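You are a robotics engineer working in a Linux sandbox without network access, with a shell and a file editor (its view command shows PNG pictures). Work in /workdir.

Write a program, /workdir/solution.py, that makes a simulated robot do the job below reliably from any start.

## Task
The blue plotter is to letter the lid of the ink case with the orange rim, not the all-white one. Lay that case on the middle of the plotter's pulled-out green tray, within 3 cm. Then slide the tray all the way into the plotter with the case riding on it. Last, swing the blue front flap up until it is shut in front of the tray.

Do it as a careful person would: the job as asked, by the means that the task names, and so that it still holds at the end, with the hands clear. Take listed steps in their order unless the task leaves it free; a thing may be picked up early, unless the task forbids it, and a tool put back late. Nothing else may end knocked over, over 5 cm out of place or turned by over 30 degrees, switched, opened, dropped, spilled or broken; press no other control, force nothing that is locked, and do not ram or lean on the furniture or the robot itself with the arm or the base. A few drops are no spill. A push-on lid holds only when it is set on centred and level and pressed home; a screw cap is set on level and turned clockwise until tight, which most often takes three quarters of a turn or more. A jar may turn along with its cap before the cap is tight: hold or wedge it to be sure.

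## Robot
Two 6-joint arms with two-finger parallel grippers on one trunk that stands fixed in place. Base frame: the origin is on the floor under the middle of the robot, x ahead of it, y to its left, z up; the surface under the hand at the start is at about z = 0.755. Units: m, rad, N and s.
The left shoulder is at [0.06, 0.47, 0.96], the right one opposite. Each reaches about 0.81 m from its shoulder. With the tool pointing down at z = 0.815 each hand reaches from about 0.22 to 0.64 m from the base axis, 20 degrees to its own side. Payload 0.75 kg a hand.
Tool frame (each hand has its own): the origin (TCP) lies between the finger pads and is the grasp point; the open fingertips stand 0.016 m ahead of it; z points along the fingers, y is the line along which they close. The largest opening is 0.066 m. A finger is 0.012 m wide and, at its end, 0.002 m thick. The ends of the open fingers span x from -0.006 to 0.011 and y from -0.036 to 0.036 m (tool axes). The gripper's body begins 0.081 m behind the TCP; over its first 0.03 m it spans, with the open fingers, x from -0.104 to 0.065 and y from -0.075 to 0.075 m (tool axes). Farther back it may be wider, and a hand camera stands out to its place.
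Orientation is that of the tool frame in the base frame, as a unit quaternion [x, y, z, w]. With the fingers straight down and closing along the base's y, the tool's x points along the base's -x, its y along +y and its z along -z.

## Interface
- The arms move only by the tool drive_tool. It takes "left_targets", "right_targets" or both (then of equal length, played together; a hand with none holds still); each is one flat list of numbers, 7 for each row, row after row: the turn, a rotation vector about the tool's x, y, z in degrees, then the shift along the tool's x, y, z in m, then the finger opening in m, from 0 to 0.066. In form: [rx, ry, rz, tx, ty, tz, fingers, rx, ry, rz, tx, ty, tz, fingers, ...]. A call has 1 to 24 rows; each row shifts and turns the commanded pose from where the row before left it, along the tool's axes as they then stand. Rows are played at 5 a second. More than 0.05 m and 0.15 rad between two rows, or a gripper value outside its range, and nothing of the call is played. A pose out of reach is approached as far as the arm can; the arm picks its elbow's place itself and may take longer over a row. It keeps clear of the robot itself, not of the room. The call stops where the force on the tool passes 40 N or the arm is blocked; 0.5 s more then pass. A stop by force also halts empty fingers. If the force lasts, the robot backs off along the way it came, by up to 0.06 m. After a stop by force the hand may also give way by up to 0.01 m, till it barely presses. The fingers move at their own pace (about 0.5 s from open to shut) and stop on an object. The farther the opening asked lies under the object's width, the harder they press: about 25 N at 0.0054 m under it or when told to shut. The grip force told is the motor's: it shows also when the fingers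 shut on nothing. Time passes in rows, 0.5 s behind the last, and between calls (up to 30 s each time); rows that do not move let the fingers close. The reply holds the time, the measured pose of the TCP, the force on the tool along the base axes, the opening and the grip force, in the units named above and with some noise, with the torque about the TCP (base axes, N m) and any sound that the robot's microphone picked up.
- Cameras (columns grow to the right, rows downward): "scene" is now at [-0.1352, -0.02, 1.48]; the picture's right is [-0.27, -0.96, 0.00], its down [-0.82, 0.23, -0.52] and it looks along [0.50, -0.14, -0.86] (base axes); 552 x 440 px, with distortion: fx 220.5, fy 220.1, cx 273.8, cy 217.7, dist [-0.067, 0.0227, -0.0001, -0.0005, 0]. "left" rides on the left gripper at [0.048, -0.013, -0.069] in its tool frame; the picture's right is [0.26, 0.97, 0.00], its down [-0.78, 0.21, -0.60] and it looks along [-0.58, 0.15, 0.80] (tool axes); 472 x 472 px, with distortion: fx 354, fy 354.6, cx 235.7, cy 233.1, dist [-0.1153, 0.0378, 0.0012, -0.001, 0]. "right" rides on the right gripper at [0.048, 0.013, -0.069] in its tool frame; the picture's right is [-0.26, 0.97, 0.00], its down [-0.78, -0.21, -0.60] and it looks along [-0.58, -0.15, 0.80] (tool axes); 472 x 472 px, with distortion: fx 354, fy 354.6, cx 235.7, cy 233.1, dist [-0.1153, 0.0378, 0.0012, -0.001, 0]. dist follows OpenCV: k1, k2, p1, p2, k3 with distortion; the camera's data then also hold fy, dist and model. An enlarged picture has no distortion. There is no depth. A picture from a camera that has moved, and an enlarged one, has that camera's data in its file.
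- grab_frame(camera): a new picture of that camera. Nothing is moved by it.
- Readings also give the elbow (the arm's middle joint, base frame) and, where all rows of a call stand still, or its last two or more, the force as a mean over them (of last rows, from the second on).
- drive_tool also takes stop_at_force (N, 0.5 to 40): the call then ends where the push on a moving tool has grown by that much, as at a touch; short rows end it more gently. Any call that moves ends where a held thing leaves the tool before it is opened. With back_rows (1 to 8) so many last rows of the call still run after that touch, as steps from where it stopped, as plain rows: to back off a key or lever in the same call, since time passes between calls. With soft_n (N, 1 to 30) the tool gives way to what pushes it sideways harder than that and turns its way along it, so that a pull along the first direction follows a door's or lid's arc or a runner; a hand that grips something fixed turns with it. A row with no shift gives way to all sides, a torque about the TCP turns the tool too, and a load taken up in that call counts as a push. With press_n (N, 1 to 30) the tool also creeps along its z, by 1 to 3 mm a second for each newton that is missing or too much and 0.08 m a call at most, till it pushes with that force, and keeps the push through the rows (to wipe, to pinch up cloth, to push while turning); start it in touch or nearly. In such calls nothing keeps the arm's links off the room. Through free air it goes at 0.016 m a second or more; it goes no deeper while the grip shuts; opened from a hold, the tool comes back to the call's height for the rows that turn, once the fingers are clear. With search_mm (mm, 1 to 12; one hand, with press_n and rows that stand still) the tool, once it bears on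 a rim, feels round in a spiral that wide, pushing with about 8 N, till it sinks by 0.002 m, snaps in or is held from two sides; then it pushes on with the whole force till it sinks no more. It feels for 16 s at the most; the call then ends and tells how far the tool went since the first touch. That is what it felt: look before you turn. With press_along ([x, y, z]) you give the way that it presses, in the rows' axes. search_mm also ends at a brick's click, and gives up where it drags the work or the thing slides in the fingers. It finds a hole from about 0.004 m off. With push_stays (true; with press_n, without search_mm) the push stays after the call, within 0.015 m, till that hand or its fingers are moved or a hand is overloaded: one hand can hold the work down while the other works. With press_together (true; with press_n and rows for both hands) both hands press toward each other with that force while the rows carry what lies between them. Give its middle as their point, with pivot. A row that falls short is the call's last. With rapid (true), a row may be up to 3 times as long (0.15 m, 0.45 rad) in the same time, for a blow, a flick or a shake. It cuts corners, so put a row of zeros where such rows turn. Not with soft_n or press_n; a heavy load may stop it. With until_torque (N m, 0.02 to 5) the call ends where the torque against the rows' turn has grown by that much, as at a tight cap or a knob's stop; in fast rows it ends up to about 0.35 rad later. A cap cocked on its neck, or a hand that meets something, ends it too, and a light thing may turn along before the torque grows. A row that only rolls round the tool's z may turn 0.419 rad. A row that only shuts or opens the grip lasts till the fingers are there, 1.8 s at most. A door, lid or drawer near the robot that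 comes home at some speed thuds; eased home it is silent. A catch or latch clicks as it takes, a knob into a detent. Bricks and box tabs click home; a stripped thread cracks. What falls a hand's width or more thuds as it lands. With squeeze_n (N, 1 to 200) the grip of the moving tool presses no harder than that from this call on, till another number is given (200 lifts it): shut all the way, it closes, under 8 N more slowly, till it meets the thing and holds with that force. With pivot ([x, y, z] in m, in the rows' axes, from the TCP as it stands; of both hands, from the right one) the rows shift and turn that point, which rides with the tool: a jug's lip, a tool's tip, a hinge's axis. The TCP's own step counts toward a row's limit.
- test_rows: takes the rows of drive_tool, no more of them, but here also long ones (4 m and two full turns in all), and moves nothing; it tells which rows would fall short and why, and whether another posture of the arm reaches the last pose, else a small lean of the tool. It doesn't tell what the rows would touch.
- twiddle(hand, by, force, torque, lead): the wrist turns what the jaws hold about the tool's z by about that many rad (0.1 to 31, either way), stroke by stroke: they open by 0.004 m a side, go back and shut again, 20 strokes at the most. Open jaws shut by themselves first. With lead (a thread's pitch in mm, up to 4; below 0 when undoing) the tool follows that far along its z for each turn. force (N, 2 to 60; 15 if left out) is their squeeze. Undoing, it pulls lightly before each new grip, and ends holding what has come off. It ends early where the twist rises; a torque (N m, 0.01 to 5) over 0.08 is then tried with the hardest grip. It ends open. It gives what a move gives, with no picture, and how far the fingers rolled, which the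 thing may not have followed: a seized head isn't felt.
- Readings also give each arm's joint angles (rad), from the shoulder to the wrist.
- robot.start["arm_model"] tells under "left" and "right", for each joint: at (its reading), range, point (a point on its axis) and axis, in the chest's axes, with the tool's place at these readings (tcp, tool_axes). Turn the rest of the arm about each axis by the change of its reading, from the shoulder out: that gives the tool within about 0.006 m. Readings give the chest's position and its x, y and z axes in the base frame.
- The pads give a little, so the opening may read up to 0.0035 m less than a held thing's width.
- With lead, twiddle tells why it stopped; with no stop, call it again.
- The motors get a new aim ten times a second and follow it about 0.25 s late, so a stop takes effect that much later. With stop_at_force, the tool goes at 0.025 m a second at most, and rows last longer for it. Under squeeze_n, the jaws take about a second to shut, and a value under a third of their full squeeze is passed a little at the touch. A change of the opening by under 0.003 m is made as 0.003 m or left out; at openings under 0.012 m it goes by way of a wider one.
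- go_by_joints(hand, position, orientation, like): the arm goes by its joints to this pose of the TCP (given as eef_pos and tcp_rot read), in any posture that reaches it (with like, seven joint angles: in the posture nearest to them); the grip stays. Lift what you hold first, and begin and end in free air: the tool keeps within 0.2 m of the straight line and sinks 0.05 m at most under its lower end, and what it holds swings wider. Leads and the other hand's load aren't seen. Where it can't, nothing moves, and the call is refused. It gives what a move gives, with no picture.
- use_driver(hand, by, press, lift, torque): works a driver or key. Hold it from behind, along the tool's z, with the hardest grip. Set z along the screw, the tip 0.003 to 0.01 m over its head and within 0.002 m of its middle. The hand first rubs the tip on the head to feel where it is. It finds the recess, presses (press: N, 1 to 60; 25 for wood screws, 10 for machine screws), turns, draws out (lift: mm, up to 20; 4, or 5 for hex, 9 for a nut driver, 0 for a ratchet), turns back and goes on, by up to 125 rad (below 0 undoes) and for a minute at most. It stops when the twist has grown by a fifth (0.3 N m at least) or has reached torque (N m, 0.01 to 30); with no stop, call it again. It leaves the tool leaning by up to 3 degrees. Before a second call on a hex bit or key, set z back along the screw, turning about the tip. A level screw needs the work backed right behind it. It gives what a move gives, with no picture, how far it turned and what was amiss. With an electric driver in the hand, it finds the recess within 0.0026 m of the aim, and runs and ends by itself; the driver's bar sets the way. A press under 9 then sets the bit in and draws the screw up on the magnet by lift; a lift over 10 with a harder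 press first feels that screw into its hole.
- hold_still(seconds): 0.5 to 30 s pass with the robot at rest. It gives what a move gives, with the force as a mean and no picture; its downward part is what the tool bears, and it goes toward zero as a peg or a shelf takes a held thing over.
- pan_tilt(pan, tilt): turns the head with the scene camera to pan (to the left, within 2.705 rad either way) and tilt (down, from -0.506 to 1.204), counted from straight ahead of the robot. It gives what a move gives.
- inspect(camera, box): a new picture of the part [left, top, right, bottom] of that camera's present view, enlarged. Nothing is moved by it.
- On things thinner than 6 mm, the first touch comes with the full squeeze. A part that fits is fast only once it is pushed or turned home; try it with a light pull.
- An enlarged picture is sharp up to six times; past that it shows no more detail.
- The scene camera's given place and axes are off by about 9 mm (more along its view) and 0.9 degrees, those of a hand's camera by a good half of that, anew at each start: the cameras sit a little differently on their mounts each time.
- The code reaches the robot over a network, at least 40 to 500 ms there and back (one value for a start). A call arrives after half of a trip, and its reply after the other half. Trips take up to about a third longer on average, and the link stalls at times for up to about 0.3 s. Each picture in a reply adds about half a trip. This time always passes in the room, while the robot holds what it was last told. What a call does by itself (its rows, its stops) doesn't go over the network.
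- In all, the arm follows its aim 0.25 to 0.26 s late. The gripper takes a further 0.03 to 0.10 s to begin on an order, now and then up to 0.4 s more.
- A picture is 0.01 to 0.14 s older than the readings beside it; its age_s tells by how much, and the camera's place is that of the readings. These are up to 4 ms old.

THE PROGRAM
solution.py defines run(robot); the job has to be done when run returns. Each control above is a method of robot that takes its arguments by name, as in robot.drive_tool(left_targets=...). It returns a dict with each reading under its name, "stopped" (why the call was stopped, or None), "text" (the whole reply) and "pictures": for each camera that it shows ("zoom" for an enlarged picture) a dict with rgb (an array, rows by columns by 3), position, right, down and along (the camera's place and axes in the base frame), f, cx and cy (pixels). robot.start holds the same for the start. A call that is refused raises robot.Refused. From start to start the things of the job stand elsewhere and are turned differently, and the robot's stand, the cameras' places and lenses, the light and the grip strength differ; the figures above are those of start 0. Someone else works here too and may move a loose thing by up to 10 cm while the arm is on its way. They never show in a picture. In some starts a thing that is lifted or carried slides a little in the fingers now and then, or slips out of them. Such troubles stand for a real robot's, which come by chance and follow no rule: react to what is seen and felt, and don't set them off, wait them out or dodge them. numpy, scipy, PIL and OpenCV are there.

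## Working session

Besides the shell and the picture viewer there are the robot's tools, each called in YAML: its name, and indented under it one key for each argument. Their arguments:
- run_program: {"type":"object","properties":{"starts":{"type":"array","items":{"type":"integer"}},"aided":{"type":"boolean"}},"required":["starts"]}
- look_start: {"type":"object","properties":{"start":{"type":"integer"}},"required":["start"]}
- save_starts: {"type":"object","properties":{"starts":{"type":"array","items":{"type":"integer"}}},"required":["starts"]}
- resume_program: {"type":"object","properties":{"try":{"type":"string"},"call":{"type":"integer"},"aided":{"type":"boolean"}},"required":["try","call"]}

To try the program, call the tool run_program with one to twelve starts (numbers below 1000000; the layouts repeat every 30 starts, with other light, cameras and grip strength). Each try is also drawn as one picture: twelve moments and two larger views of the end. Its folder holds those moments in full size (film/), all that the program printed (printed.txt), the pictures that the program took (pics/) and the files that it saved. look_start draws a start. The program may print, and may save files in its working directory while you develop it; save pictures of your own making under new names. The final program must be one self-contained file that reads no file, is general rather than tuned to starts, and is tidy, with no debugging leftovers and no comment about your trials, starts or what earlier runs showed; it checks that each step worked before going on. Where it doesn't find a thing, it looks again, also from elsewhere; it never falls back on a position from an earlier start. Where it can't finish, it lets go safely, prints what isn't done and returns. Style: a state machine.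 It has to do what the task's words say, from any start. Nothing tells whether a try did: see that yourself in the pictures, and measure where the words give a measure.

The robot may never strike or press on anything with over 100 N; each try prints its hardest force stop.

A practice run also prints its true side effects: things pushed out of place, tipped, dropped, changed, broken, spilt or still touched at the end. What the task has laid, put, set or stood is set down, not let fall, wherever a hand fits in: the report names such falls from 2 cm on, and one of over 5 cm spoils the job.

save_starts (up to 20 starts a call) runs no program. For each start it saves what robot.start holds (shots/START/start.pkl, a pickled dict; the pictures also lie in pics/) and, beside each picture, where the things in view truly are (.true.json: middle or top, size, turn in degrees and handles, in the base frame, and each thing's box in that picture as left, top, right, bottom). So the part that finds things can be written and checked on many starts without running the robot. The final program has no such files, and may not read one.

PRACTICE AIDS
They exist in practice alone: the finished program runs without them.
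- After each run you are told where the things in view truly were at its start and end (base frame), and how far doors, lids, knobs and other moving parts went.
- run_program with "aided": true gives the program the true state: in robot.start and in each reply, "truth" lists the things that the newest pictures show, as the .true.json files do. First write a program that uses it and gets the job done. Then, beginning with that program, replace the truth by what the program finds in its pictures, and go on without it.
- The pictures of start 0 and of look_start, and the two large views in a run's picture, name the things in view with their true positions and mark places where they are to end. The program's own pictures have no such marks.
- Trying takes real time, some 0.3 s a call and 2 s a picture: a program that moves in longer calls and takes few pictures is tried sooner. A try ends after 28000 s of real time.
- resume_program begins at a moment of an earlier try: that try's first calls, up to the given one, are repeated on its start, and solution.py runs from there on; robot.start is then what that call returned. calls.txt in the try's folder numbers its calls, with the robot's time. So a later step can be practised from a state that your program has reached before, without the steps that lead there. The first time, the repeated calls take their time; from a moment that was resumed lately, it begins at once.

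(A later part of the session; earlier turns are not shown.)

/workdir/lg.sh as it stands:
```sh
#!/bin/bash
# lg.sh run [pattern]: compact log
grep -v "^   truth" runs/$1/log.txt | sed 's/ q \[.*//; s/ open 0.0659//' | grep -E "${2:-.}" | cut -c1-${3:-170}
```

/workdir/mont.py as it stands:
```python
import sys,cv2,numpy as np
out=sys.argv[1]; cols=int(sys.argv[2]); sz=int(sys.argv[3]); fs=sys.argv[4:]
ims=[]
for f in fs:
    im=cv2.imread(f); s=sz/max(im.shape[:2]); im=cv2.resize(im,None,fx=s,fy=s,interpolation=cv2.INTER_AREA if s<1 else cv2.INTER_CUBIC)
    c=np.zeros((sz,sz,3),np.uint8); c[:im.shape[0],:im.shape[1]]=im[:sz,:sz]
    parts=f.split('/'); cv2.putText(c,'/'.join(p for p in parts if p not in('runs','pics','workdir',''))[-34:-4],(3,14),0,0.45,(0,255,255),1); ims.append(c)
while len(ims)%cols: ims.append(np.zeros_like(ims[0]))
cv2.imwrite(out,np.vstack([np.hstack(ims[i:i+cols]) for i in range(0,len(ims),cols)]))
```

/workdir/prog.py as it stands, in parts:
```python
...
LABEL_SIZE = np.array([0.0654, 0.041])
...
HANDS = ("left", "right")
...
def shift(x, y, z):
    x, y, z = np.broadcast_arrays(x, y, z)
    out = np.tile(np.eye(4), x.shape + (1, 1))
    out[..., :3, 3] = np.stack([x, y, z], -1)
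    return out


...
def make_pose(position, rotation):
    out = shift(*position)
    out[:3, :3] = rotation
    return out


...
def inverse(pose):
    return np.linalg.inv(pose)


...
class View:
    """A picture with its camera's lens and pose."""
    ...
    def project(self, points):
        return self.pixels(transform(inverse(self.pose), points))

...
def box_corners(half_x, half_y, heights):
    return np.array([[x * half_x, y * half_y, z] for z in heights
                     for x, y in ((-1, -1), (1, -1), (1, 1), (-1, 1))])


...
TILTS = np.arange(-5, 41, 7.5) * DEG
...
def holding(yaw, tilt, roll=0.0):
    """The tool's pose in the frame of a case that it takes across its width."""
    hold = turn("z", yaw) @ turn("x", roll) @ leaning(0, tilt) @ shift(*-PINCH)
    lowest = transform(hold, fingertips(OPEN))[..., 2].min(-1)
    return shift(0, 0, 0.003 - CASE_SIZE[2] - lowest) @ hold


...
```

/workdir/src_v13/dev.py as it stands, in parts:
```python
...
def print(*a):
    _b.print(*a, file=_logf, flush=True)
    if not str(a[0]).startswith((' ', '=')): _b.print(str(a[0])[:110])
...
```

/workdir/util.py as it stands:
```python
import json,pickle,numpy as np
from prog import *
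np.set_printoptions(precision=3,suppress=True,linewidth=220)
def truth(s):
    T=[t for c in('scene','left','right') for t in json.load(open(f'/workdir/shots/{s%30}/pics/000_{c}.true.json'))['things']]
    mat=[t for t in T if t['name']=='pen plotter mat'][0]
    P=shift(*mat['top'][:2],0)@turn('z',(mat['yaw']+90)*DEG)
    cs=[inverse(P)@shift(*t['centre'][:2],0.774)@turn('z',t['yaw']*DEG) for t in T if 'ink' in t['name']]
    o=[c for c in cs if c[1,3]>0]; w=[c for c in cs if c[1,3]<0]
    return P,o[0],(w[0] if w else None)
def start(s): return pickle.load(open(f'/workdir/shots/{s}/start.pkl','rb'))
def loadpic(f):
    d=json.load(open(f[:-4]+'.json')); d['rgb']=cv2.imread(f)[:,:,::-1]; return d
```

```bash
cd /workdir && ./lg.sh 014_start66 "in hand|STOP|SOUND|plan_next|^[A-Z]|find_orange|fit_tray|pressed|== (carry|grasp|set_down|check_case|drag)" 130 | head -75; ls runs/014_start66/pics | grep png | tr '\n' ' ' | sed 's/.png//g'
```

```text
  fit_tray -> ok [0.1s]
  find_orange_case -> (-0.1709 0.2297 0.7732) h178.7 s0.8 [0.2s]
  plan_next_move -> Transfer left cost 3.22 tilt 25 roll 0 goal (-0.1850 -0.0650 0.7740) h-165.0 s0.0 [0.5s]
  fit_tray -> ok [0.1s]
  find_orange_case -> (-0.1705 0.2307 0.7751) h-0.6 s0.6 [0.1s]
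== grasp  (call 13, t 16.9)
  find_orange_case -> (-0.1709 0.2290 0.7744) h-0.7 s0.3 [0.1s]
  find_orange_case -> (-0.1709 0.2295 0.7745) h-0.7 s0.1 [0.1s]
  find_orange_case -> (-0.1710 0.2289 0.7744) h-0.7 s0.1 [0.1s]
== carry  (call 21, t 23.3)
  find_orange_case -> (-0.1716 0.2336 0.7922) h179.6 s0.5 [0.1s]
  in hand vs plan [-0.0201 -0.3651  1.9367  0.5013  0.1617  0.0412]
  find_orange_case -> (-0.1915 -0.0628 0.7771) h-165.3 s1.4 [0.1s]
  in hand vs plan [-0.0035 -0.3796  1.9327  0.5695  0.1754  0.0277]
== set_down  (call 27, t 30.8)
  pressed 0.001684502029077545 tip [-0.1771 -0.0629  0.7602] F [-8.5 16.2  7.2] clicked False
  find_orange_case -> (-0.1849 -0.0673 0.7684) h15.0 s1.9 [0.1s]
  plan_next_move -> Transfer right cost 0.46 tilt 25 roll 0 goal (0.0000 0.0000 0.8060) h-150.0 s0.0 [0.1s]
  fit_tray -> ok [0.1s]
  find_orange_case -> (-0.1830 -0.0607 0.7735) h15.9 s1.2 [0.1s]
== grasp  (call 42, t 53.3)
  find_orange_case -> None [0.1s]
GRASP: the case is not where it was
  find_orange_case -> (-0.1584 0.0361 0.7558) h14.4 s6.2 [0.2s]
  plan_next_move -> Transfer left cost 3.17 tilt 18 roll 0 goal (-0.1850 -0.0650 0.7740) h-150.0 s0.0 [0.6s]
  find_orange_case -> (-0.1701 0.0257 0.7758) h13.1 s0.7 [0.2s]
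== grasp  (call 51, t 69.9)
  find_orange_case -> None [0.0s]
GRASP: the case is not where it was
  find_orange_case -> (-0.1688 0.0236 0.7726) h12.5 s0.5 [0.2s]
  plan_next_move -> Transfer left cost 3.17 tilt 18 roll 0 goal (-0.1850 -0.0650 0.7740) h-150.0 s0.0 [0.8s]
  find_orange_case -> (-0.1711 0.0252 0.7758) h13.0 s0.3 [0.1s]
== grasp  (call 59, t 79.3)
  find_orange_case -> None [0.0s]
GRASP: the case is not where it was
  find_orange_case -> (-0.1689 0.0235 0.7720) h12.6 s0.3 [0.3s]
  plan_next_move -> Transfer left cost 3.18 tilt 18 roll 0 goal (-0.1850 -0.0650 0.7740) h165.0 s0.0 [0.6s]
  find_orange_case -> (-0.1711 0.0247 0.7763) h12.9 s0.4 [0.1s]
== grasp  (call 66, t 87.4)
  find_orange_case -> (-0.1714 0.0258 0.7755) h12.9 s0.1 [0.1s]
  find_orange_case -> None [0.1s]
== carry  (call 73, t 93.8)
  find_orange_case -> None [0.1s]
  in hand vs plan [-0.  0.  0. -0. -0. -0.]
  find_orange_case -> None [0.1s]
  in hand vs plan [-0.  0.  0. -0. -0. -0.]
== set_down  (call 78, t 98.2)
  pressed 0.0063001899104844165 tip [-0.175  -0.0659  0.7656] F [  8.4 -12.4  12.1] clicked False
  find_orange_case -> (-0.1809 -0.0621 0.7732) h-14.9 s0.9 [0.2s]
  plan_next_move -> Transfer right cost 0.76 tilt 25 roll 0 goal (0.0000 0.0000 0.8060) h30.0 s0.0 [0.1s]
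  find_orange_case -> (-0.1789 -0.0667 0.7969) h-13.8 s7.6 [0.3s]
== grasp  (call 89, t 116.7)
  find_orange_case -> (-0.1805 -0.0649 0.8040) h166.2 s7.3 [0.4s]
  find_orange_case -> (-0.1835 -0.0643 0.8060) h-13.8 s7.2 [0.3s]
== carry  (call 94, t 122.1)
  find_orange_case -> (-0.1867 -0.0628 0.8258) h-14.0 s0.1 [0.3s]
  in hand vs plan [ 4.1847 -0.3444  1.997  -0.1368 -0.018  -0.1126]
  find_orange_case -> (-0.0046 0.0022 0.8338) h-149.7 s2.3 [0.0s]
  in hand vs plan [ 3.9921 -0.3305 -1.0252 -0.3033  2.2961 -0.3619]
== set_down  (call 102, t 133.9)
  pressed 0.02583870356093553 tip [0.0036 0.0096 0.8197] F [-1.7  6.8 34. ] clicked False
== check_case  (call 111, t 143.5)
  fit_tray -> None [0.2s]
  fit_tray -> None [0.2s]
  fit_tray -> None [0.2s]
CHECK_CASE: no hand camera makes out the tray
  find_orange_case -> (0.0026 0.0019 0.7957) h28.2 s0.7 [0.1s]
  plan_next_move -> Transfer right cost 0.68 tilt 25 roll 0 goal (0.0000 0.0000 0.8060) h30.0 s0.0 [0.0s]
  find_orange_case -> (-0.0021 0.0070 0.8252) h30.1 s6.0 [0.1s]
== grasp  (call 125, t 170.4)
  find_orange_case -> (0.0025 0.0073 0.8059) h29.9 s0.2 [0.1s]
  find_orange_case -> (0.0025 0.0073 0.8061) h29.9 s0.0 [0.1s]
  find_orange_case -> (0.0024 0.0072 0.8065) h-150.0 s0.1 [0.1s]
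== carry  (call 136, t 179.2)
  find_orange_case -> (0.0025 0.0097 0.8224) h-149.8 s0.6 [0.0s]
000_left 000_right 000_scene 005_scene 006_zoom 007_zoom 008_zoom 009_left 013_left 016_left 019_left 021_left 023_left 028_left 032_left 041_left 045_right 048_right 050_right 052_right 056_right 062_left 065_left 069_left 071_left 073_left 077_left 079_left 084_left 086_left 090_left 093_left 102_left 107_right 109_right 112_right 117_right 123_right 135_right 137_right 142_left 145_left 150_right 153_right 158_right 160_right 164_right 167_right 177_right 179_right 184_left 186_left 191_right 196_right 198_right 202_right 205_right 217_right 219_right 224_left 226_left 230_right 236_right 238_right 242_right 245_right 254_right 256_right 261_left 263_left 267_right 269_right 272_right 276_right 279_right 286_right 288_right 293_left 295_left 300_right 303_right 305_right 309_right 312_right 324_right 326_right 330_left 332_left 337_right 340_right 342_right 346_right 349_right 
```

```bash
cd /workdir && python3 mont.py v/m1.png 5 330 runs/014_start73/pics/{006_zoom,020_left,023_left,031_left,034_left}.png runs/014_start66/pics/{069_left,071_left,084_left,086_left,090_left,102_left,107_right,109_right,112_right,135_right}.png
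```

```text
(no output)
```

View /workdir/v/m1.png

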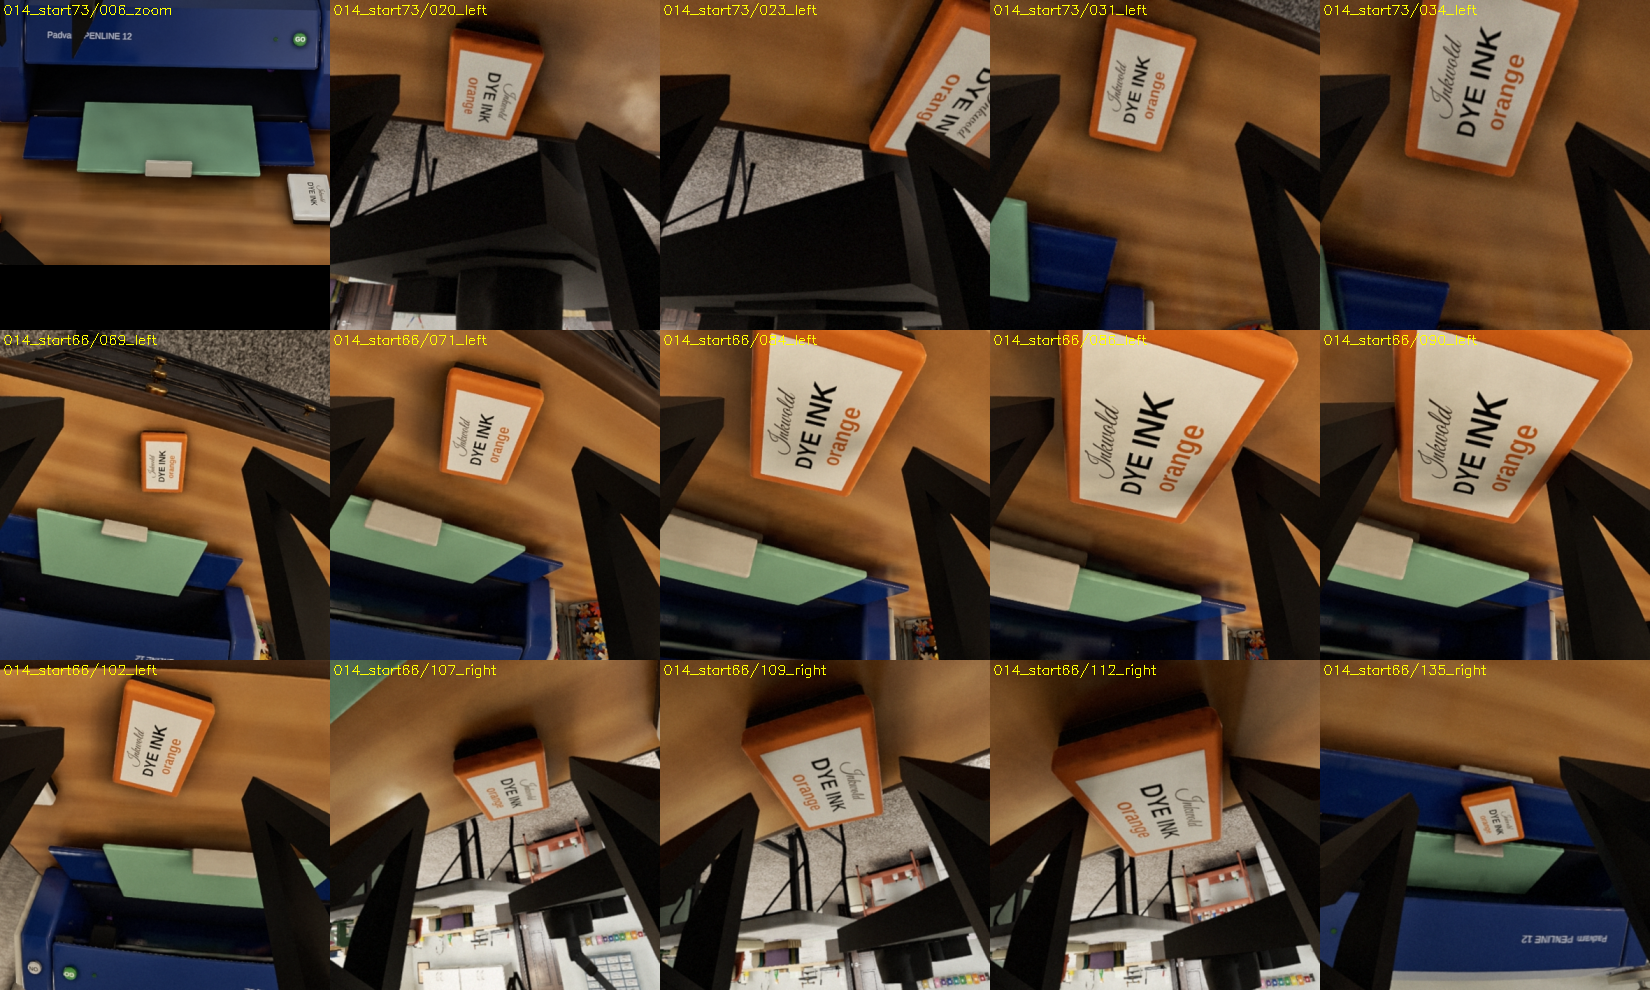

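```bash
cd /workdir && grep -v "^   truth" runs/014_start66/log.txt | sed -n '/== survey  (call 3[0-9]/,/== check_case/p' | grep -v " l follow" | sed 's/ q \[.*//; s/ open 0.06[0-9]*//' | cut -c1-175 | head -120 | grep -v "^== \(back_off\|check_hold\|approach\|find_case\)" | awk 'NR<22 || NR>50'
```

```text
== survey  (call 37, t 46.9)
  #39 t51.1 r follow n17 free tool (-0.1281 -0.0425 0.9567) err [-1.9 -0.5 -2. ] F [-19.4 -23.7  -6.4]
  fit_tray -> ok [0.1s]
  #40 correct by [17.9  3.7 -0.9] mm [-0.6  1.4 -1.3] deg -> place_err [17.9  3.7 -0.9] turn_err [-0.6  1.4 -1.3] mount [  5.4   1.  -12. ] n3
  #41 t53.3 r follow n7 free tool (-0.2419 -0.0749 0.8452) err [-1.2  5.5  3.3] F [2.7 6.7 5.8]
  find_orange_case -> (-0.1830 -0.0607 0.7735) h15.9 s1.2 [0.1s]
  #42 correct by [ 0.   0.  -0.3] mm [ 0.9 -0.7 -0.4] deg -> place_err [17.9  3.7 -1.2] turn_err [ 0.3  0.7 -1.7] mount [  5.4   1.  -11.9] n4
== grasp  (call 42, t 53.3)
  #43 t55.2 r follow n5 free tool (-0.1951 -0.0649 0.8044) err [-0.9  0.2  1.8] F [2.1 6.4 4.8]
  find_orange_case -> None [0.1s]
GRASP: the case is not where it was
  #45 t56.9 r follow n5 cont tool (-0.2223 -0.0778 0.8511) err [  1.4  -4.9 -16.3] F [-1.2 -4.9 -8.9]
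  #46 t58.5 r follow n5 free tool (-0.2752 -0.0863 0.9357) err [  0.1  -0.5 -18.1] F [-2.7 -4.6 -8.7]
  find_orange_case -> (-0.1584 0.0361 0.7558) h14.4 s6.2 [0.2s]
  #47 correct by [ 0.   0.  34.2] mm [-0.6  6.2 -0.2] deg -> place_err [17.9  3.7 33. ] turn_err [-0.2  6.9 -1.9] mount [  5.4   1.  -11.9] n5
  plan_next_move -> Transfer left cost 3.17 tilt 18 roll 0 goal (-0.1850 -0.0650 0.7740) h-150.0 s0.0 [0.6s]
  #48 t63.7 r follow n18 free tool (-0.0600 -0.4382 1.1314) err [-3.6 -5.4 -1.6] F [6.3 6.  6.9]
  find_orange_case -> (-0.1701 0.0257 0.7758) h13.1 s0.7 [0.2s]
  #51 correct by [ 0.   0.  -1.1] mm [ 0.   0.7 -0. ] deg -> place_err [14.4  5.8  0.7] turn_err [-1.1  1.3  0.1] mount [-8.8  5.8  4.8] n5
== grasp  (call 51, t 69.9)
  find_orange_case -> None [0.0s]
  find_orange_case -> (-0.1789 -0.0667 0.7969) h-13.8 s7.6 [0.3s]
== grasp  (call 89, t 116.7)
  #90 t118.5 r follow n4 free tool (-0.1687 -0.0685 0.8281) err [1.5 0.6 1.1] F [-14.5 -14.8   4.1]
  find_orange_case -> (-0.1805 -0.0649 0.8040) h166.2 s7.3 [0.4s]
  #92 t120.3 r follow n4 cont tool (-0.1789 -0.0650 0.8063) err [ 1.5 -0.1  0.9] F [-14.3 -16.9   9.1]
  find_orange_case -> (-0.1835 -0.0643 0.8060) h-13.8 s7.2 [0.3s]
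== carry  (call 94, t 122.1)
  #95 t123.0 r follow n2 free tool (-0.1835 -0.0698 0.8143) err [ -0.2  -5.5 -11.1] F [15.2 16.3 -8.5] open 0.0509
  #96 t123.8 r follow n1 free tool (-0.1833 -0.0684 0.8202) err [-0.1 -4.1 -5.2] F [-4.3 -2.2 -8. ] open 0.0509
  #97 t124.6 r follow n1 free tool (-0.1830 -0.0639 0.8255) err [0.3 0.4 0.1] F [-3.6 -2.8 -7.6] open 0.0509
  find_orange_case -> (-0.1867 -0.0628 0.8258) h-14.0 s0.1 [0.3s]
  in hand vs plan [ 4.1847 -0.3444  1.997  -0.1368 -0.018  -0.1126]
  #99 t125.8 r follow n1 free tool (-0.1789 -0.0639 0.8256) err [0.3 1.8 2.2] F [16.1 14.9 -8. ] open 0.0509
  #101 t133.9 r follow n35 free tool (-0.0088 -0.0001 0.8365) err [-4.8  1.8  8.1] F [-19.2 -15.5   9.1] open 0.0509
  find_orange_case -> (-0.0046 0.0022 0.8338) h-149.7 s2.3 [0.0s]
  in hand vs plan [ 3.9921 -0.3305 -1.0252 -0.3033  2.2961 -0.3619]
== set_down  (call 102, t 133.9)
  #103 t134.8 r follow n1 free tool (-0.0069 0.0041 0.8335) err [-3.   6.  11.2] F [ 9.1 12.7 16.4] open 0.0509
  #104 t135.6 r follow n1 free tool (-0.0066 0.0045 0.8334) err [-2.8  6.4 11.1] F [ 9.  14.7 18.4] open 0.0509
  #105 t136.3 r follow n1 free tool (-0.0066 0.0045 0.8334) err [-2.7  6.4 11.1] F [ 3.6  6.5 18.3] open 0.0509
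  #106 t137.1 r follow n1 free tool (-0.0057 0.0030 0.8333) err [-1.8  4.9 11. ] F [-2.4  1.2 19.3] open 0.0509
  #107 t138.4 r follow n4 cont tool (-0.0052 0.0035 0.8324) err [-1.3  5.5 20.1] F [-9.1 -1.8 32. ] open 0.0509
  #108 t139.2 r follow n1 cont tool (-0.0049 0.0038 0.8323) err [-1.   5.7 23. ] F [-8.8  1.3 34.6] open 0.0509
  #109 t140.0 r follow n1 cont tool (-0.0035 0.0049 0.8321) err [ 0.4  6.8 25.8] F [-1.7  6.8 34. ] open 0.0509
  pressed 0.02583870356093553 tip [0.0036 0.0096 0.8197] F [-1.7  6.8 34. ] clicked False
  #111 t143.5 r follow n7 cont tool (-0.0546 -0.0360 0.8829) err [  4.8  -8.8 -10.8] F [14.4 15.7 -5.5]
== check_case  (call 111, t 143.5)
```

```bash
cd /workdir && python3 mont.py v/m1.png 3 472 runs/014_start66/pics/{048_right,056_right,117_right}.png
```

```text
(no output)
```

View /workdir/v/m1.png

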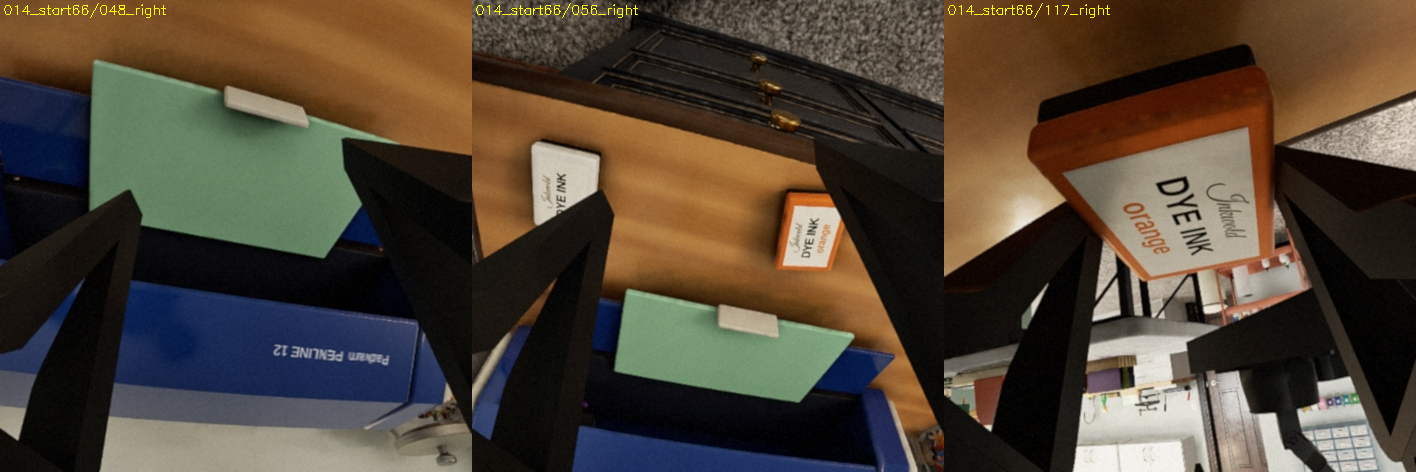

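```bash
cd /workdir && cat > an5.py <<'E'
from util import *
import glob,re
M=[];E=[]
for d in sorted(glob.glob('runs/01[1-9]_*')):
    if d.endswith('014_start66'): continue
    seen=set()
    for l in open(d+'/log.txt'):
        m=re.search(r'place_err \[(.*?)\] turn_err \[(.*?)\] mount \[(.*?)\]',l)
        if m:
            p,t,mo=[np.array(x.split(),float) for x in m.groups()]
            E.append(np.r_[p,t]); M.append(mo)
M=np.array(M);E=np.array(E)
print('mount min',M.min(0),'max',M.max(0),'sd',M.std(0)); print('err min',E.min(0),'max',E.max(0),'sd',E.std(0))
print('z pct',np.percentile(E[:,2],[0.5,2,50,98,99.5]), 'turn norm',np.percentile(np.linalg.norm(E[:,3:],axis=1),[50,90,99,100]))
# margin of the label in the picture
st=start(0)
for h in HANDS:
    R=make_pose(st[h+'_eef_pos'],Rotation.from_quat(st[h+'_tcp_rot']).as_matrix()); v=View(st['pictures'][h]); mount=inverse(R)@v.pose
    for off in (0,0.005,0.01,0.014):
        out=[]
        for t in TILTS:
            row=[]
            for back in (0,0.03):
                mm=[]
                for me in M[::9]/1000:
                    v.pose=shift(-off,0,0)@holding(0,t)@shift(0,0,-back)@shift(*me)@mount
                    px=v.project(box_corners(*LABEL_SIZE/2,[0.0])); mm.append(px[:,1].min())
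                row.append('%4.0f'%np.percentile(mm,1))
            out.append('/'.join(row))
        print(h,off,*out)
E
python3 an5.py
```

```text
mount min [ -9.2  -7.5 -12.7] max [11.2  8.1  8.3] sd [4.659 3.245 5.504]
err min [-21.3 -23.6 -10.8  -5.1  -5.4  -9.4] max [59.2 32.3  8.3  6.   5.5  7.6] sd [12.57  11.776  3.533  1.978  2.116  3.369]
z pct [-10.8   -10.008   0.55    5.5     7.555] turn norm [ 3.262  7.944 10.006 10.698]
left 0  -15/ -16   -9/ -11    2/  -4   16/   5   35/  17   59/  32   88/  50
left 0.005   17/   7   25/  12   36/  19   49/  28   65/  38   85/  51  108/  66
left 0.01   47/  29   56/  34   66/  41   77/  48   91/  57  107/  68  123/  80
left 0.014   71/  45   79/  51   88/  57   98/  64  109/  71  121/  80  135/  90
right 0  -13/ -14   -6/  -9    5/  -2   19/   7   38/  19   62/  34   88/  52
right 0.005   20/   9   28/  14   38/  21   51/  29   68/  40   86/  53  107/  68
right 0.01   50/  30   58/  36   68/  42   78/  50   91/  59  106/  69  122/  81
right 0.014   72/  47   80/  53   88/  58   97/  65  108/  73  120/  81  133/  90
```

```bash
cd /workdir && grep -v "^   truth" runs/014_start71/log.txt | sed -n '/== push_tray/,/== lift_flap/p' | cut -c1-190 | sed 's/open 0.0[0-9]* //' | head -24; echo; ./lg.sh 014_start71 "plan_next|^[A-Z]|find_orange|pressed|== (carry|grasp|drag)" 130 | head -24; echo; grep -v "^   truth" runs/014_start84/log.txt | sed 's/ q \[.*//; s/ open 0.06[0-9]*//; s/ mount.*//' | cut -c1-140 | sed -n '/== drag/,/== carry/p' | head -70
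```

```text
== push_tray  (call 71, t 101.0)
== sight_white_case  (call 71, t 101.0)
  #72 t104.7 r follow n10 free tool (-0.2277 -0.2355 0.9393) err [  1.3 -19.3 -31.4] F [ 8.3 15.5 -1.5] q [ 1.15  0.2   1.72 -0.07  1.26  1.99]
PUSH_TRAY: the right arm fell short of its goal
== back_off  (call 72, t 104.7)
== push_tray  (call 72, t 104.7)
== sight_white_case  (call 72, t 104.7)
  #73 t105.8 r follow n2 free tool (-0.2347 -0.2298 0.9521) err [ -5.7 -13.5 -18.6] F [-0.4 -0.3 -9.2] q [ 1.16  0.19  1.68 -0.06  1.27  1.97]
  find_white_case -> (-0.1285 -0.2311 0.7632) h0.1 s2.1 [0.3s]
  #75 t109.5 r follow n10 free tool (-0.1153 -0.0071 0.8512) err [16.2 -3.3 11. ] F [ -9.9 -16.7   3. ] q [ 1.06  0.99  0.86 -0.85  1.32  1.78]
== feel_table  (call 75, t 109.5)
  #76 t111.1 r follow n4 free tool (-0.1132 0.0058 0.7904) err [ 0.9  7.  -5.8] F [-15.6 -23.5   5.4] q [ 1.03  1.1   0.85 -0.84  1.18  1.85]
  #77 t112.2 r follow n2 cont tool (-0.1068 -0.0025 0.7800) err [ 7.4 -1.3 -1.2] F [ -9.1 -15.1   4.5] q [ 1.03  1.12  0.84 -0.84  1.22  1.83]
  #78 t113.2 r follow n1 cont tool (-0.1059 -0.0042 0.7763) err [ 8.2 -3.  -1.9] F [-15.3 -25.3   5.5] q [ 1.03  1.12  0.84 -0.84  1.22  1.83]
  #79 t114.2 r follow n1 cont tool (-0.1056 0.0040 0.7762) err [8.6 5.1 1. ] F [-14.7 -21.9   7.2] q [ 1.03  1.14  0.82 -0.86  1.2   1.83]
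  #80 t115.2 r follow n1 cont tool (-0.1055 -0.0023 0.7697) err [ 8.6 -1.2 -2.5] F [2.1 3.5 5.5] q [ 1.03  1.14  0.82 -0.84  1.22  1.83]
  #81 t116.2 r follow n1 cont tool (-0.1056 -0.0017 0.7697) err [ 8.6 -0.5  0.5] F [0.4 6.7 9. ] q [ 1.03  1.14  0.83 -0.85  1.21  1.83]
  #82 t117.2 r follow n1 cont tool (-0.1072 0.0029 0.7699) err [6.9 4.1 3.7] F [-20.3 -27.3  14. ] q [ 1.03  1.15  0.81 -0.84  1.2   1.83]
  pressed 0.0036834302053160156 tip [-0.0968  0.0068  0.7597] F [-20.3 -27.3  14. ] clicked False
  #82 correct by [0.  0.  2.3] mm [-0. -0.  0.] deg -> place_err [ 15.7 -12.8  -1. ] turn_err [ 1.1  2.6 -1.1] mount [-8.1  3.7  1.7] n5
  #83 t118.5 r follow n3 free tool (-0.1102 -0.0142 0.7793) err [ 11.3 -10.4 -25.9] F [ 16.8  25.7 -11.1] q [ 1.04  1.11  0.85 -0.82  1.26  1.81]
  #84 t119.7 r follow n2 free tool (-0.1033 -0.0041 0.7991) err [ 3.2 -0.3 -6.1] F [16.4 28.7 -9. ] q [ 1.03  1.06  0.9  -0.86  1.2   1.81]
  #85 t120.6 r follow n1 free tool (-0.1039 -0.0061 0.8033) err [ 2.6 -2.3 -1.9] F [-0.2 -1.8 -9. ] q [ 1.03  1.05  0.9  -0.84  1.22  1.81]
  #86 t121.6 r follow n1 free tool (-0.1048 -0.0050 0.8049) err [ 1.7 -1.2 -0.3] F [-14.8 -25.2   4.9] q [ 1.03  1.05  0.89 -0.83  1.22  1.81]

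  find_orange_case -> (-0.1572 0.1585 0.7729) h-88.4 s0.8 [0.1s]
  plan_next_move -> Drag left cost 4.04 [ 0.1352 -0.0362  0.    ] [1.2s]
  find_orange_case -> (-0.1553 0.1524 0.7771) h89.9 s0.6 [0.0s]
== drag  (call 12, t 17.9)
  find_orange_case -> None [0.0s]
DRAG: the case is not where it was
  find_orange_case -> (-0.1992 0.2146 0.7759) h94.4 s1.5 [0.1s]
  plan_next_move -> Transfer left cost 3.54 tilt 10 roll 4 goal (-0.1850 0.0050 0.7740) h-60.0 s0.0 [1.4s]
  find_orange_case -> (-0.2129 0.2035 0.7676) h-88.6 s8.7 [0.2s]
== grasp  (call 19, t 30.4)
  find_orange_case -> (-0.1991 0.2028 0.7759) h-88.1 s0.4 [0.1s]
  find_orange_case -> None [0.1s]
== carry  (call 24, t 36.8)
  find_orange_case -> None [0.1s]
  find_orange_case -> None [0.1s]
  pressed 0.0069907991602873205 tip [-0.1802 -0.0002  0.7588] F [ 6.2 -6.7 12.2] clicked False
  find_orange_case -> (-0.1775 0.0101 0.7727) h-59.0 s4.8 [0.0s]
  plan_next_move -> Transfer right cost 0.52 tilt 25 roll 0 goal (0.0000 0.0000 0.8060) h-150.0 s0.0 [0.1s]
  find_orange_case -> (-0.1775 0.0046 0.7693) h119.9 s4.5 [0.1s]
== grasp  (call 45, t 68.7)
  find_orange_case -> (-0.1836 0.0028 0.7758) h120.1 s0.5 [0.1s]
  find_orange_case -> (-0.1834 0.0024 0.7738) h120.1 s0.0 [0.1s]
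  find_orange_case -> (-0.1831 0.0021 0.7745) h-59.8 s0.1 [0.3s]
== carry  (call 55, t 79.7)

== drag  (call 22, t 33.5)
  #23 t36.3 r follow n6 free tool (-0.1208 0.1876 0.8127) err [-0.2 -2.7  1.2] F [-21.8 -16.1   2.6]
  #24 t37.4 r follow n1 free tool (-0.1199 0.1883 0.8108) err [ 0.7 -2.  -0.7] F [-21.1 -15.6   2.4]
  find_orange_case -> None [0.1s]
DRAG: the case is not where it was
== back_off  (call 25, t 37.4)
  #26 t39.9 r follow n5 cont tool (-0.1361 0.1587 0.8700) err [-0.5 -2.4 -3.1] F [20.2 13.7 -4.1]
== find_case  (call 26, t 39.9)
  #27 t41.8 r follow n5 free tool (-0.2046 0.0947 0.9524) err [ 1.7  0.4 -0.6] F [ 0.2 -0.9 -8.5]
  find_orange_case -> (-0.1151 0.1957 0.7748) h0.6 s0.2 [0.1s]
  #28 correct by [ 0.  0. -1.] mm [ 0.2 -0.1 -0. ] deg -> place_err [  2.7 -16.1   1.9] turn_err [-1.7 -1.1 -2.6]
== approach  (call 28, t 41.8)
  plan_next_move -> Drag right cost 4.25 [0.06   0.1039 0.    ] [1.3s]
  #29 t46.3 r follow n7 free tool (-0.1316 0.1253 0.8551) err [ 0.5 -1.5  0.3] F [2.3 3.1 5.3]
  find_orange_case -> (-0.1203 0.1980 0.7707) h1.5 s0.7 [0.1s]
  #30 correct by [0.  0.  2.4] mm [ 0.2 -0.7 -0.1] deg -> place_err [  2.7 -16.1   4.3] turn_err [-1.5 -1.8 -2.7]
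== drag  (call 30, t 46.3)
  #31 t49.0 r follow n6 free tool (-0.1219 0.1889 0.8128) err [-0.1 -1.1  1.4] F [-21.6 -14.8   2.2]
  find_orange_case -> (-0.1186 0.1975 0.7745) h1.4 s0.3 [0.1s]
  #32 correct by [ 0.   0.  -0.6] mm [ 0.2 -0.1 -0.1] deg -> place_err [  2.7 -16.1   3.8] turn_err [-1.3 -1.9 -2.8]
  #34 t53.2 r follow n3 cont tool (-0.1220 0.1888 0.7949) err [-1.4  0.1  0.4] F [3.  2.2 5.9] open 0.0244
  #35 t54.3 r follow n1 cont tool (-0.1219 0.1885 0.7925) err [-1.3 -0.2  1. ] F [5.7 4.5 4.3] open 0.0244
  #36 t55.4 r follow n1 cont tool (-0.1216 0.1896 0.7923) err [-1.   0.9  3.8] F [-19.4 -12.5   5.6] open 0.0244
  #37 t56.5 r follow n1 cont tool (-0.1211 0.1905 0.7921) err [-0.5  1.8  6.6] F [4.5 4.4 9.2] open 0.0244
  pressed 0.0066020716643146946 tip [-0.1191  0.1988  0.7796] F [4.5 4.4 9.2] clicked False
  #38 t60.4 r follow n15 cont tool (-0.1766 0.0853 0.7925) err [1.6 1.9 5.4] F [15.3 10.  -4.5] open 0.0244
  #39 t61.6 r follow n2 cont tool (-0.1785 0.0834 0.8224) err [-0.4  0.   0.9] F [-0.4 -1.  -8.7] open 0.0244
  #40 t63.5 r follow n5 free tool (-0.1919 0.0239 0.8580) err [0.8 0.7 3.2] F [11.4  9.9 -3.7]
  find_orange_case -> (-0.1734 0.0950 0.7738) h1.1 s0.6 [0.1s]
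  #41 correct by [0.  0.  0.6] mm [-0.5  0.3  0.3] deg -> place_err [  2.7 -16.1   4.4] turn_err [-1.7 -1.5 -2.5]
== approach  (call 41, t 63.5)
  plan_next_move -> Transfer right cost 0.05 tilt 18 roll 0 goal (0.0000 0.0000 0.8060) h-180.0 s0.0 [0.1s]
  #42 t67.8 r follow n13 free tool (-0.2236 0.0948 0.8472) err [-0.7  1.  -1.4] F [-15.8 -17.8   0.1]
  find_orange_case -> (-0.1665 0.0908 0.7818) h-0.0 s3.4 [0.2s]
  #43 correct by [ 0.   0.  -4.5] mm [-0.1  3.4  0. ] deg -> place_err [  2.7 -16.1  -0.1] turn_err [-1.8  1.9 -2.6]
== grasp  (call 43, t 67.8)
  #44 t70.2 r follow n4 free tool (-0.1809 0.0909 0.8059) err [-2.1  0.1  2.3] F [2.3 3.9 5.1]
  #45 t71.3 r follow n1 free tool (-0.1790 0.0910 0.8031) err [-0.2  0.2 -0.5] F [-16.5 -16.    2.2]
  find_orange_case -> (-0.1713 0.0914 0.7750) h0.1 s0.0 [0.1s]
  #46 correct by [ 0.  0. -1.] mm [ 0. -0. -0.] deg -> place_err [  2.7 -16.1  -1.1] turn_err [-1.7  1.8 -2.6]
  #47 t73.6 r follow n4 cont tool (-0.1701 0.0914 0.7781) err [0.5 0.  3.1] F [2.7 3.4 4.9]
  find_orange_case -> (-0.1715 0.0915 0.7743) h0.2 s0.0 [0.2s]
  #48 correct by [ 0.   0.  -0.3] mm [ 0. -0. -0.] deg -> place_err [  2.7 -16.1  -1.4] turn_err [-1.7  1.8 -2.6]
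== carry  (call 49, t 76.0)
```

```bash
cd /workdir && grep -v "^   truth" runs/014_start71/log.txt | sed -n '/== grasp  (call 45/,/== push_tray/p' | grep -E "follow|==" | sed 's/ open 0.0[0-9]*//' | cut -c1-170; grep -v "^   truth" runs/014_start84/log.txt | sed 's/ q \[.*//; s/ open 0.06[0-9]*//; s/ mount.*//' | cut -c1-140 | sed -n '/== approach/,/== drag/p' | head -32;  ls runs/014_start84/pics | grep png | head -20 | tr '\n' ' '
```

```text
== grasp  (call 45, t 68.7)
  #46 t70.8 r follow n4 free tool (-0.1741 -0.0070 0.8016) err [ 1.4  1.  -1. ] F [-13.5 -16.9   5.6] q [ 0.86  0.82  1.24  0.24  0.67 -0.61]
  #48 t72.3 r follow n1 free tool (-0.1780 -0.0073 0.7975) err [-0.9  1.3 -5. ] F [15.7 17.5 -4.9] q [ 0.86  0.82  1.24  0.26  0.65 -0.62]
  #49 t73.3 r follow n1 free tool (-0.1767 -0.0098 0.7989) err [ 0.3 -1.2 -3.6] F [15.9 17.9 -7. ] q [ 0.87  0.81  1.26  0.24  0.65 -0.6 ]
  #50 t74.4 r follow n1 free tool (-0.1761 -0.0122 0.8007) err [ 1.  -3.6 -1.8] F [ 8.4  9.4 -8.1] q [ 0.86  0.8   1.27  0.26  0.65 -0.61]
  #51 t75.4 r follow n1 free tool (-0.1763 -0.0080 0.8017) err [ 0.8  0.6 -0.8] F [-14.2 -16.7   3.5] q [ 0.86  0.81  1.26  0.26  0.64 -0.62]
  #53 t77.5 r follow n4 cont tool (-0.1845 0.0004 0.7769) err [-1.3 -1.8  1.5] F [-12.7 -16.9   5.1] q [ 0.88  0.89  1.2   0.25  0.63 -0.61]
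== carry  (call 55, t 79.7)
  #56 t80.9 r follow n2 free tool (-0.1852 -0.0024 0.7912) err [-0.3 -3.8 -2.3] F [16.  19.3 -8.5] q [ 0.88  0.86  1.2   0.24  0.67 -0.59]
== check_hold  (call 56, t 80.9)
  #58 t82.5 r follow n1 free tool (-0.1858 0.0000 0.7993) err [-0.1 -1.7  0.1] F [ 0.1  0.4 -8.5] q [ 0.88  0.84  1.19  0.24  0.68 -0.58]
  #59 t88.1 r follow n24 free tool (-0.0036 0.0012 0.8265) err [-3.7  0.6 -0.9] F [-22.2 -22.    1. ] q [ 0.76  0.99  0.82 -0.45  1.16  1.16]
== check_hold  (call 59, t 88.1)
== set_down  (call 60, t 88.1)
  #61 t89.4 r follow n1 free tool (-0.0010 0.0035 0.8244) err [-1.1  2.9  2.7] F [-9.  -8.4  4.1] q [ 0.76  1.    0.81 -0.45  1.15  1.17]
  #62 t90.4 r follow n1 free tool (0.0004 0.0025 0.8224) err [0.3 1.9 0.7] F [20.1 18.9 -5.2] q [ 0.75  1.    0.81 -0.46  1.15  1.17]
  #63 t91.5 r follow n2 cont tool (-0.0023 -0.0004 0.8110) err [-2.4 -1.1 -0.7] F [-6.4 -8.4  4.9] q [ 0.76  1.    0.84 -0.47  1.13  1.19]
  #64 t92.5 r follow n1 cont tool (0.0001 0.0024 0.8113) err [0.  1.8 2.6] F [-23.6 -20.5   2. ] q [ 0.75  1.01  0.82 -0.46  1.13  1.18]
  #65 t93.4 r follow n1 cont tool (0.0017 0.0027 0.8099) err [1.6 2.1 4.2] F [16.1 15.8 10.3] q [ 0.75  1.01  0.83 -0.48  1.12  1.2 ]
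  #66 t94.4 r follow n1 cont tool (0.0015 0.0027 0.8098) err [1.4 2.1 7.1] F [0.6 0.1 9.4] q [ 0.75  1.01  0.83 -0.48  1.12  1.2 ]
  #67 t95.3 r follow n1 cont tool (0.0014 0.0024 0.8098) err [ 1.3  1.8 10.1] F [-8.  -8.3  9.4] q [ 0.75  1.01  0.83 -0.47  1.12  1.2 ]
  #69 t99.3 r follow n7 cont tool (-0.0540 -0.0335 0.8751) err [-3.7 -6.3 -2.7] F [17.8 18.7 -4. ] q [ 0.86  0.74  1.13 -0.52  1.1   1.35]
== check_case  (call 69, t 99.3)
== survey  (call 69, t 99.3)
  #70 t101.0 r follow n5 free tool (-0.1172 -0.0890 0.9615) err [-4.2 -7.4  2. ] F [ 7.3 11.  -3.5] q [ 0.9   0.48  1.24 -0.22  1.26  0.95]
== push_tray  (call 71, t 101.0)
== approach  (call 7, t 5.7)
  plan_next_move -> Transfer right cost 3.64 tilt 25 roll 12 goal (0.0000 0.0000 0.8060) h-180.0 s0.0 [1.8s]
== survey  (call 7, t 5.7)
  #9 t14.5 r follow n12 free tool (-0.0990 0.0234 0.9773) err [-1.5 -2.1 -1.9] F [-17.1  -9.7  -6.6]
  fit_tray -> ok [0.1s]
  #10 correct by [  2.7 -16.1   2.1] mm [-2.4  1.9 -2.3] deg -> place_err [  2.7 -16.1   2.1] turn_err [-2.4  1.9 -2.3]
  #11 t18.1 r follow n9 free tool (-0.1733 0.1738 0.8436) err [ 2.6  0.6 -3.7] F [6.7 6.  2.5]
  find_orange_case -> (-0.1152 0.1967 0.7755) h0.6 s0.7 [0.2s]
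  #12 correct by [ 0.   0.  -1.7] mm [ 0.6 -0.3 -0.3] deg -> place_err [  2.7 -16.1   0.4] turn_err [-1.8  1.6 -2.6]
== grasp  (call 12, t 18.1)
  #13 t20.6 r follow n4 free tool (-0.1247 0.1844 0.8073) err [ 1.7 -2.5 -1.6] F [-19.7 -16.3   3.7]
  #14 t21.7 r follow n1 free tool (-0.1258 0.1865 0.8069) err [ 0.6 -0.4 -2. ] F [-10.1  -8.2  -0.9]
  find_orange_case -> (-0.1159 0.1963 0.7734) h0.6 s0.3 [0.1s]
  #15 correct by [0.  0.  0.6] mm [-0.2 -0.2  0.1] deg -> place_err [  2.7 -16.1   1. ] turn_err [-2.   1.4 -2.5]
  #16 t24.2 r follow n4 cont tool (-0.1154 0.1966 0.8448) err [ 0.6  4.5 62.5] F [0.  1.7 2.5]
  find_orange_case -> None [0.1s]
GRASP: the fingers did not get round the case
== back_off  (call 17, t 24.2)
  #18 t26.9 r follow n5 cont tool (-0.1429 0.1711 0.8813) err [ -0.2  -5.3 -21.7] F [ 1.4  0.2 -7.8]
== find_case  (call 18, t 26.9)
  #19 t29.2 r follow n7 free tool (-0.2308 0.1205 0.9419) err [ -1.1   1.2 -11.1] F [22.4 22.2  2.4]
  find_orange_case -> (-0.1178 0.1912 0.7696) h0.1 s1.7 [0.1s]
  #20 correct by [0.  0.  0.5] mm [-0.  -1.7  0. ] deg -> place_err [  2.7 -16.1   1.5] turn_err [-2.1 -0.2 -2.5]
== approach  (call 20, t 29.2)
  plan_next_move -> Drag right cost 4.25 [0.0311 0.1159 0.    ] [1.3s]
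  #21 t33.5 r follow n7 free tool (-0.1489 0.1300 0.8523) err [ 0.9 -3.2 -2.5] F [17.1 14.2 -5.3]
  find_orange_case -> (-0.1170 0.1976 0.7717) h1.1 s0.8 [0.1s]
  #22 correct by [0.  0.  1.4] mm [ 0.2 -0.7 -0.1] deg -> place_err [  2.7 -16.1   2.9] turn_err [-1.9 -1.  -2.5]
== drag  (call 22, t 33.5)
== approach  (call 28, t 41.8)
  plan_next_move -> Drag right cost 4.25 [0.06   0.1039 0.    ] [1.3s]
  #29 t46.3 r follow n7 free tool (-0.1316 0.1253 0.8551) err [ 0.5 -1.5  0.3] F [2.3 3.1 5.3]
000_left.png 000_right.png 000_scene.png 005_scene.png 006_zoom.png 007_zoom.png 008_zoom.png 009_right.png 012_right.png 014_right.png 018_right.png 020_right.png 024_right.png 027_right.png 030_right.png 034_right.png 037_right.png 039_right.png 050_right.png 053_right.png 
```

```bash
cd /workdir && grep "#1[46] .* follow" runs/014_start84/log.txt | cut -c1-200; cat > solution.py <<'E'
def run(robot):
    print(robot.start["text"][:900]); print({k:v for k,v in robot.start.items() if k not in("text","pictures","arm_model") and not k.startswith("left")})
E
```

```text
  #14 t21.7 r follow n1 free tool (-0.1258 0.1865 0.8069) err [ 0.6 -0.4 -2. ] F [-10.1  -8.2  -0.9] open 0.0659 q [ 0.71  1.2   0.48 -0.44  1.23  1.56]
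  #16 t24.2 r follow n4 cont tool (-0.1154 0.1966 0.8448) err [ 0.6  4.5 62.5] F [0.  1.7 2.5] open 0.0659 q [ 0.69  1.25  0.24 -0.42  1.34  1.47]
```

resume_program:
  try: "014_start84"
  call: 16

```text
start 84: the program ran to its end; ended at 24 s after 0 calls; force stops 0; side effects: none; picture: runs/015_start84/film.png
truly, at the start (base frame, m): shut ink case middle [0.615, -0.106, 0.764], turned 135.0 degrees; pen plotter mat top [0.562, -0.329, 0.787], turned -135.0 degrees; pen plotter bed middle [0.56, -0.327, 0.784], slid to 0.135 (shut 0.0, open 0.135); pen plotter flap middle [0.564, -0.331, 0.774], turned to 90.0 degrees (shut 0.0, open 90.0); pen plotter start button middle [0.495, -0.505, 0.895], slid to -0.0 (shut 0.0, open 0.003); shut ink case middle [0.332, -0.389, 0.764], turned 135.0 degrees; pen plotter middle [0.658, -0.424, 0.839], turned -135.0 degrees; roller embosser middle [0.559, 0.912, 0.819], turned -135.0 degrees
truly, at the end (base frame, m): shut ink case middle [0.615, -0.106, 0.764], turned 135.0 degrees; pen plotter bed middle [0.56, -0.327, 0.784], slid to 0.135 (shut 0.0, open 0.135); pen plotter flap middle [0.564, -0.331, 0.774], turned to 90.0 degrees (shut 0.0, open 90.0); credenza top right drawer middle [0.544, -0.309, 0.621], slid to 0.0 (shut 0.0, open 0.315); pen plotter middle [0.658, -0.424, 0.839], turned -135.0 degrees; credenza top left drawer middle [0.879, 0.025, 0.621], slid to 0.0 (shut 0.0, open 0.315); wired paper posy middle [0.986, -0.124, 0.832], turned -145.0 degrees; wired paper posy middle [0.986, -0.124, 0.861], turned -105.0 degrees; flower jar middle [0.986, -0.124, 0.83], turned 135.0 degrees; wired paper posy middle [0.986, -0.124, 0.803], turned 175.0 degrees; wired paper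 posy middle [0.962, -0.247, 0.841], turned -145.0 degrees; flower jar middle [0.962, -0.247, 0.837], turned 135.0 degrees; wired paper posy middle [0.962, -0.248, 0.874], turned -105.0 degrees; wired paper posy middle [0.962, -0.247, 0.808], turned 175.0 degrees; jar lid middle [0.986, -0.124, 0.919], turned 135.0 degrees; wired paper posy middle [0.986, -0.124, 0.774], turned 135.0 degrees
truly, parts that move: pen plotter bed slides from 0 (shut) to 135 (open) mm: 135 at the start, 135 to 135 on the way, 135 at the end; pen plotter flap turns from 0 (shut) to 90 (open) degrees: 90 at the start, 90 to 90 on the way, 90 at the end; pen plotter start button slides from 0 (shut) to 3 (open) mm: -0 at the start, -0 to -0 on the way, -0 at the end; credenza top right drawer slides from 0 (shut) to 315 (open) mm: 0 at the start, 0 to 0 on the way, 0 at the end; credenza top left drawer slides from 0 (shut) to 315 (open) mm: 0 at the start, 0 to 0 on the way, 0 at the end; credenza middle right drawer slides from 0 (shut) to 315 (open) mm: 0 at the start, 0 to 0 on the way, 0 at the end
clock: 24.2
left_eef_pos: [0.229, 0.5154, 1.0006]
left_tcp_rot: [-0.13, 0.992, 0.001, 0.006]
left_contact_force: [4.2, 0.9, -0.2]
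left_torque: [0.08, -0.11, -0.04]
left_opening: 0.0659
left_grip_force: 0.0
left_joint angles: [-0.262, -0.618, 0.0, 2.318, 0.0, 1.429, -0.003]
left_elbow: [-0.0609, 0.4381, 1.239]
right_eef_pos: [0.6193, -0.1102, 0.8441]
right_tcp_rot: [0.354, 0.9, 0.032, 0.252]
right_contact_force: [-0.9, 0.7, 2.9]
right_torque: [-0.22, 0.1, -0.08]
right_opening: 0.0659
right_grip_force: 0.1
right_joint angles: [0.691, 1.255, 0.0, 0.243, -0.417, 1.344, 1.473]
right_elbow: [0.2943, -0.276, 0.9969]
right joints allow a turn about the tool's z of: [1.571, -4.538]
chest position: [0.0, 0.0001, 0.96]
chest axes: [[1.0, 0.0, 0.0], [0.0, 1.0, 0.0], [0.0, 0.0, 1.0]]
head pan, tilt: [-0.342, 0.827]
{'stopped': None, 'clock': 24.2, 'right_eef_pos': [0.6193, -0.1102, 0.8441], 'right_tcp_rot': [0.354, 0.9, 0.032, 0.252], 'right_contact_force': [-0.9, 0.7, 2.9], 'right_torque': [-0.22, 0.1, -0.08], 'right_opening': 0.0659, 'right_grip_force': 0.1, 'right_joint angles': [0.691, 1.255, 0.0, 0.243, -0.417, 1.344, 1.473], 'right_elbow': [0.2943, -0.276, 0.9969], "right joints allow a turn about the tool's z of": [1.571, -4.538], 'chest position': [0.0, 0.0001, 0.96], 'chest axes': [[1.0, 0.0, 0.0], [0.0, 1.0, 0.0], [0.0, 0.0, 1.0]], 'head pan, tilt': [-0.342, 0.827]}
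```

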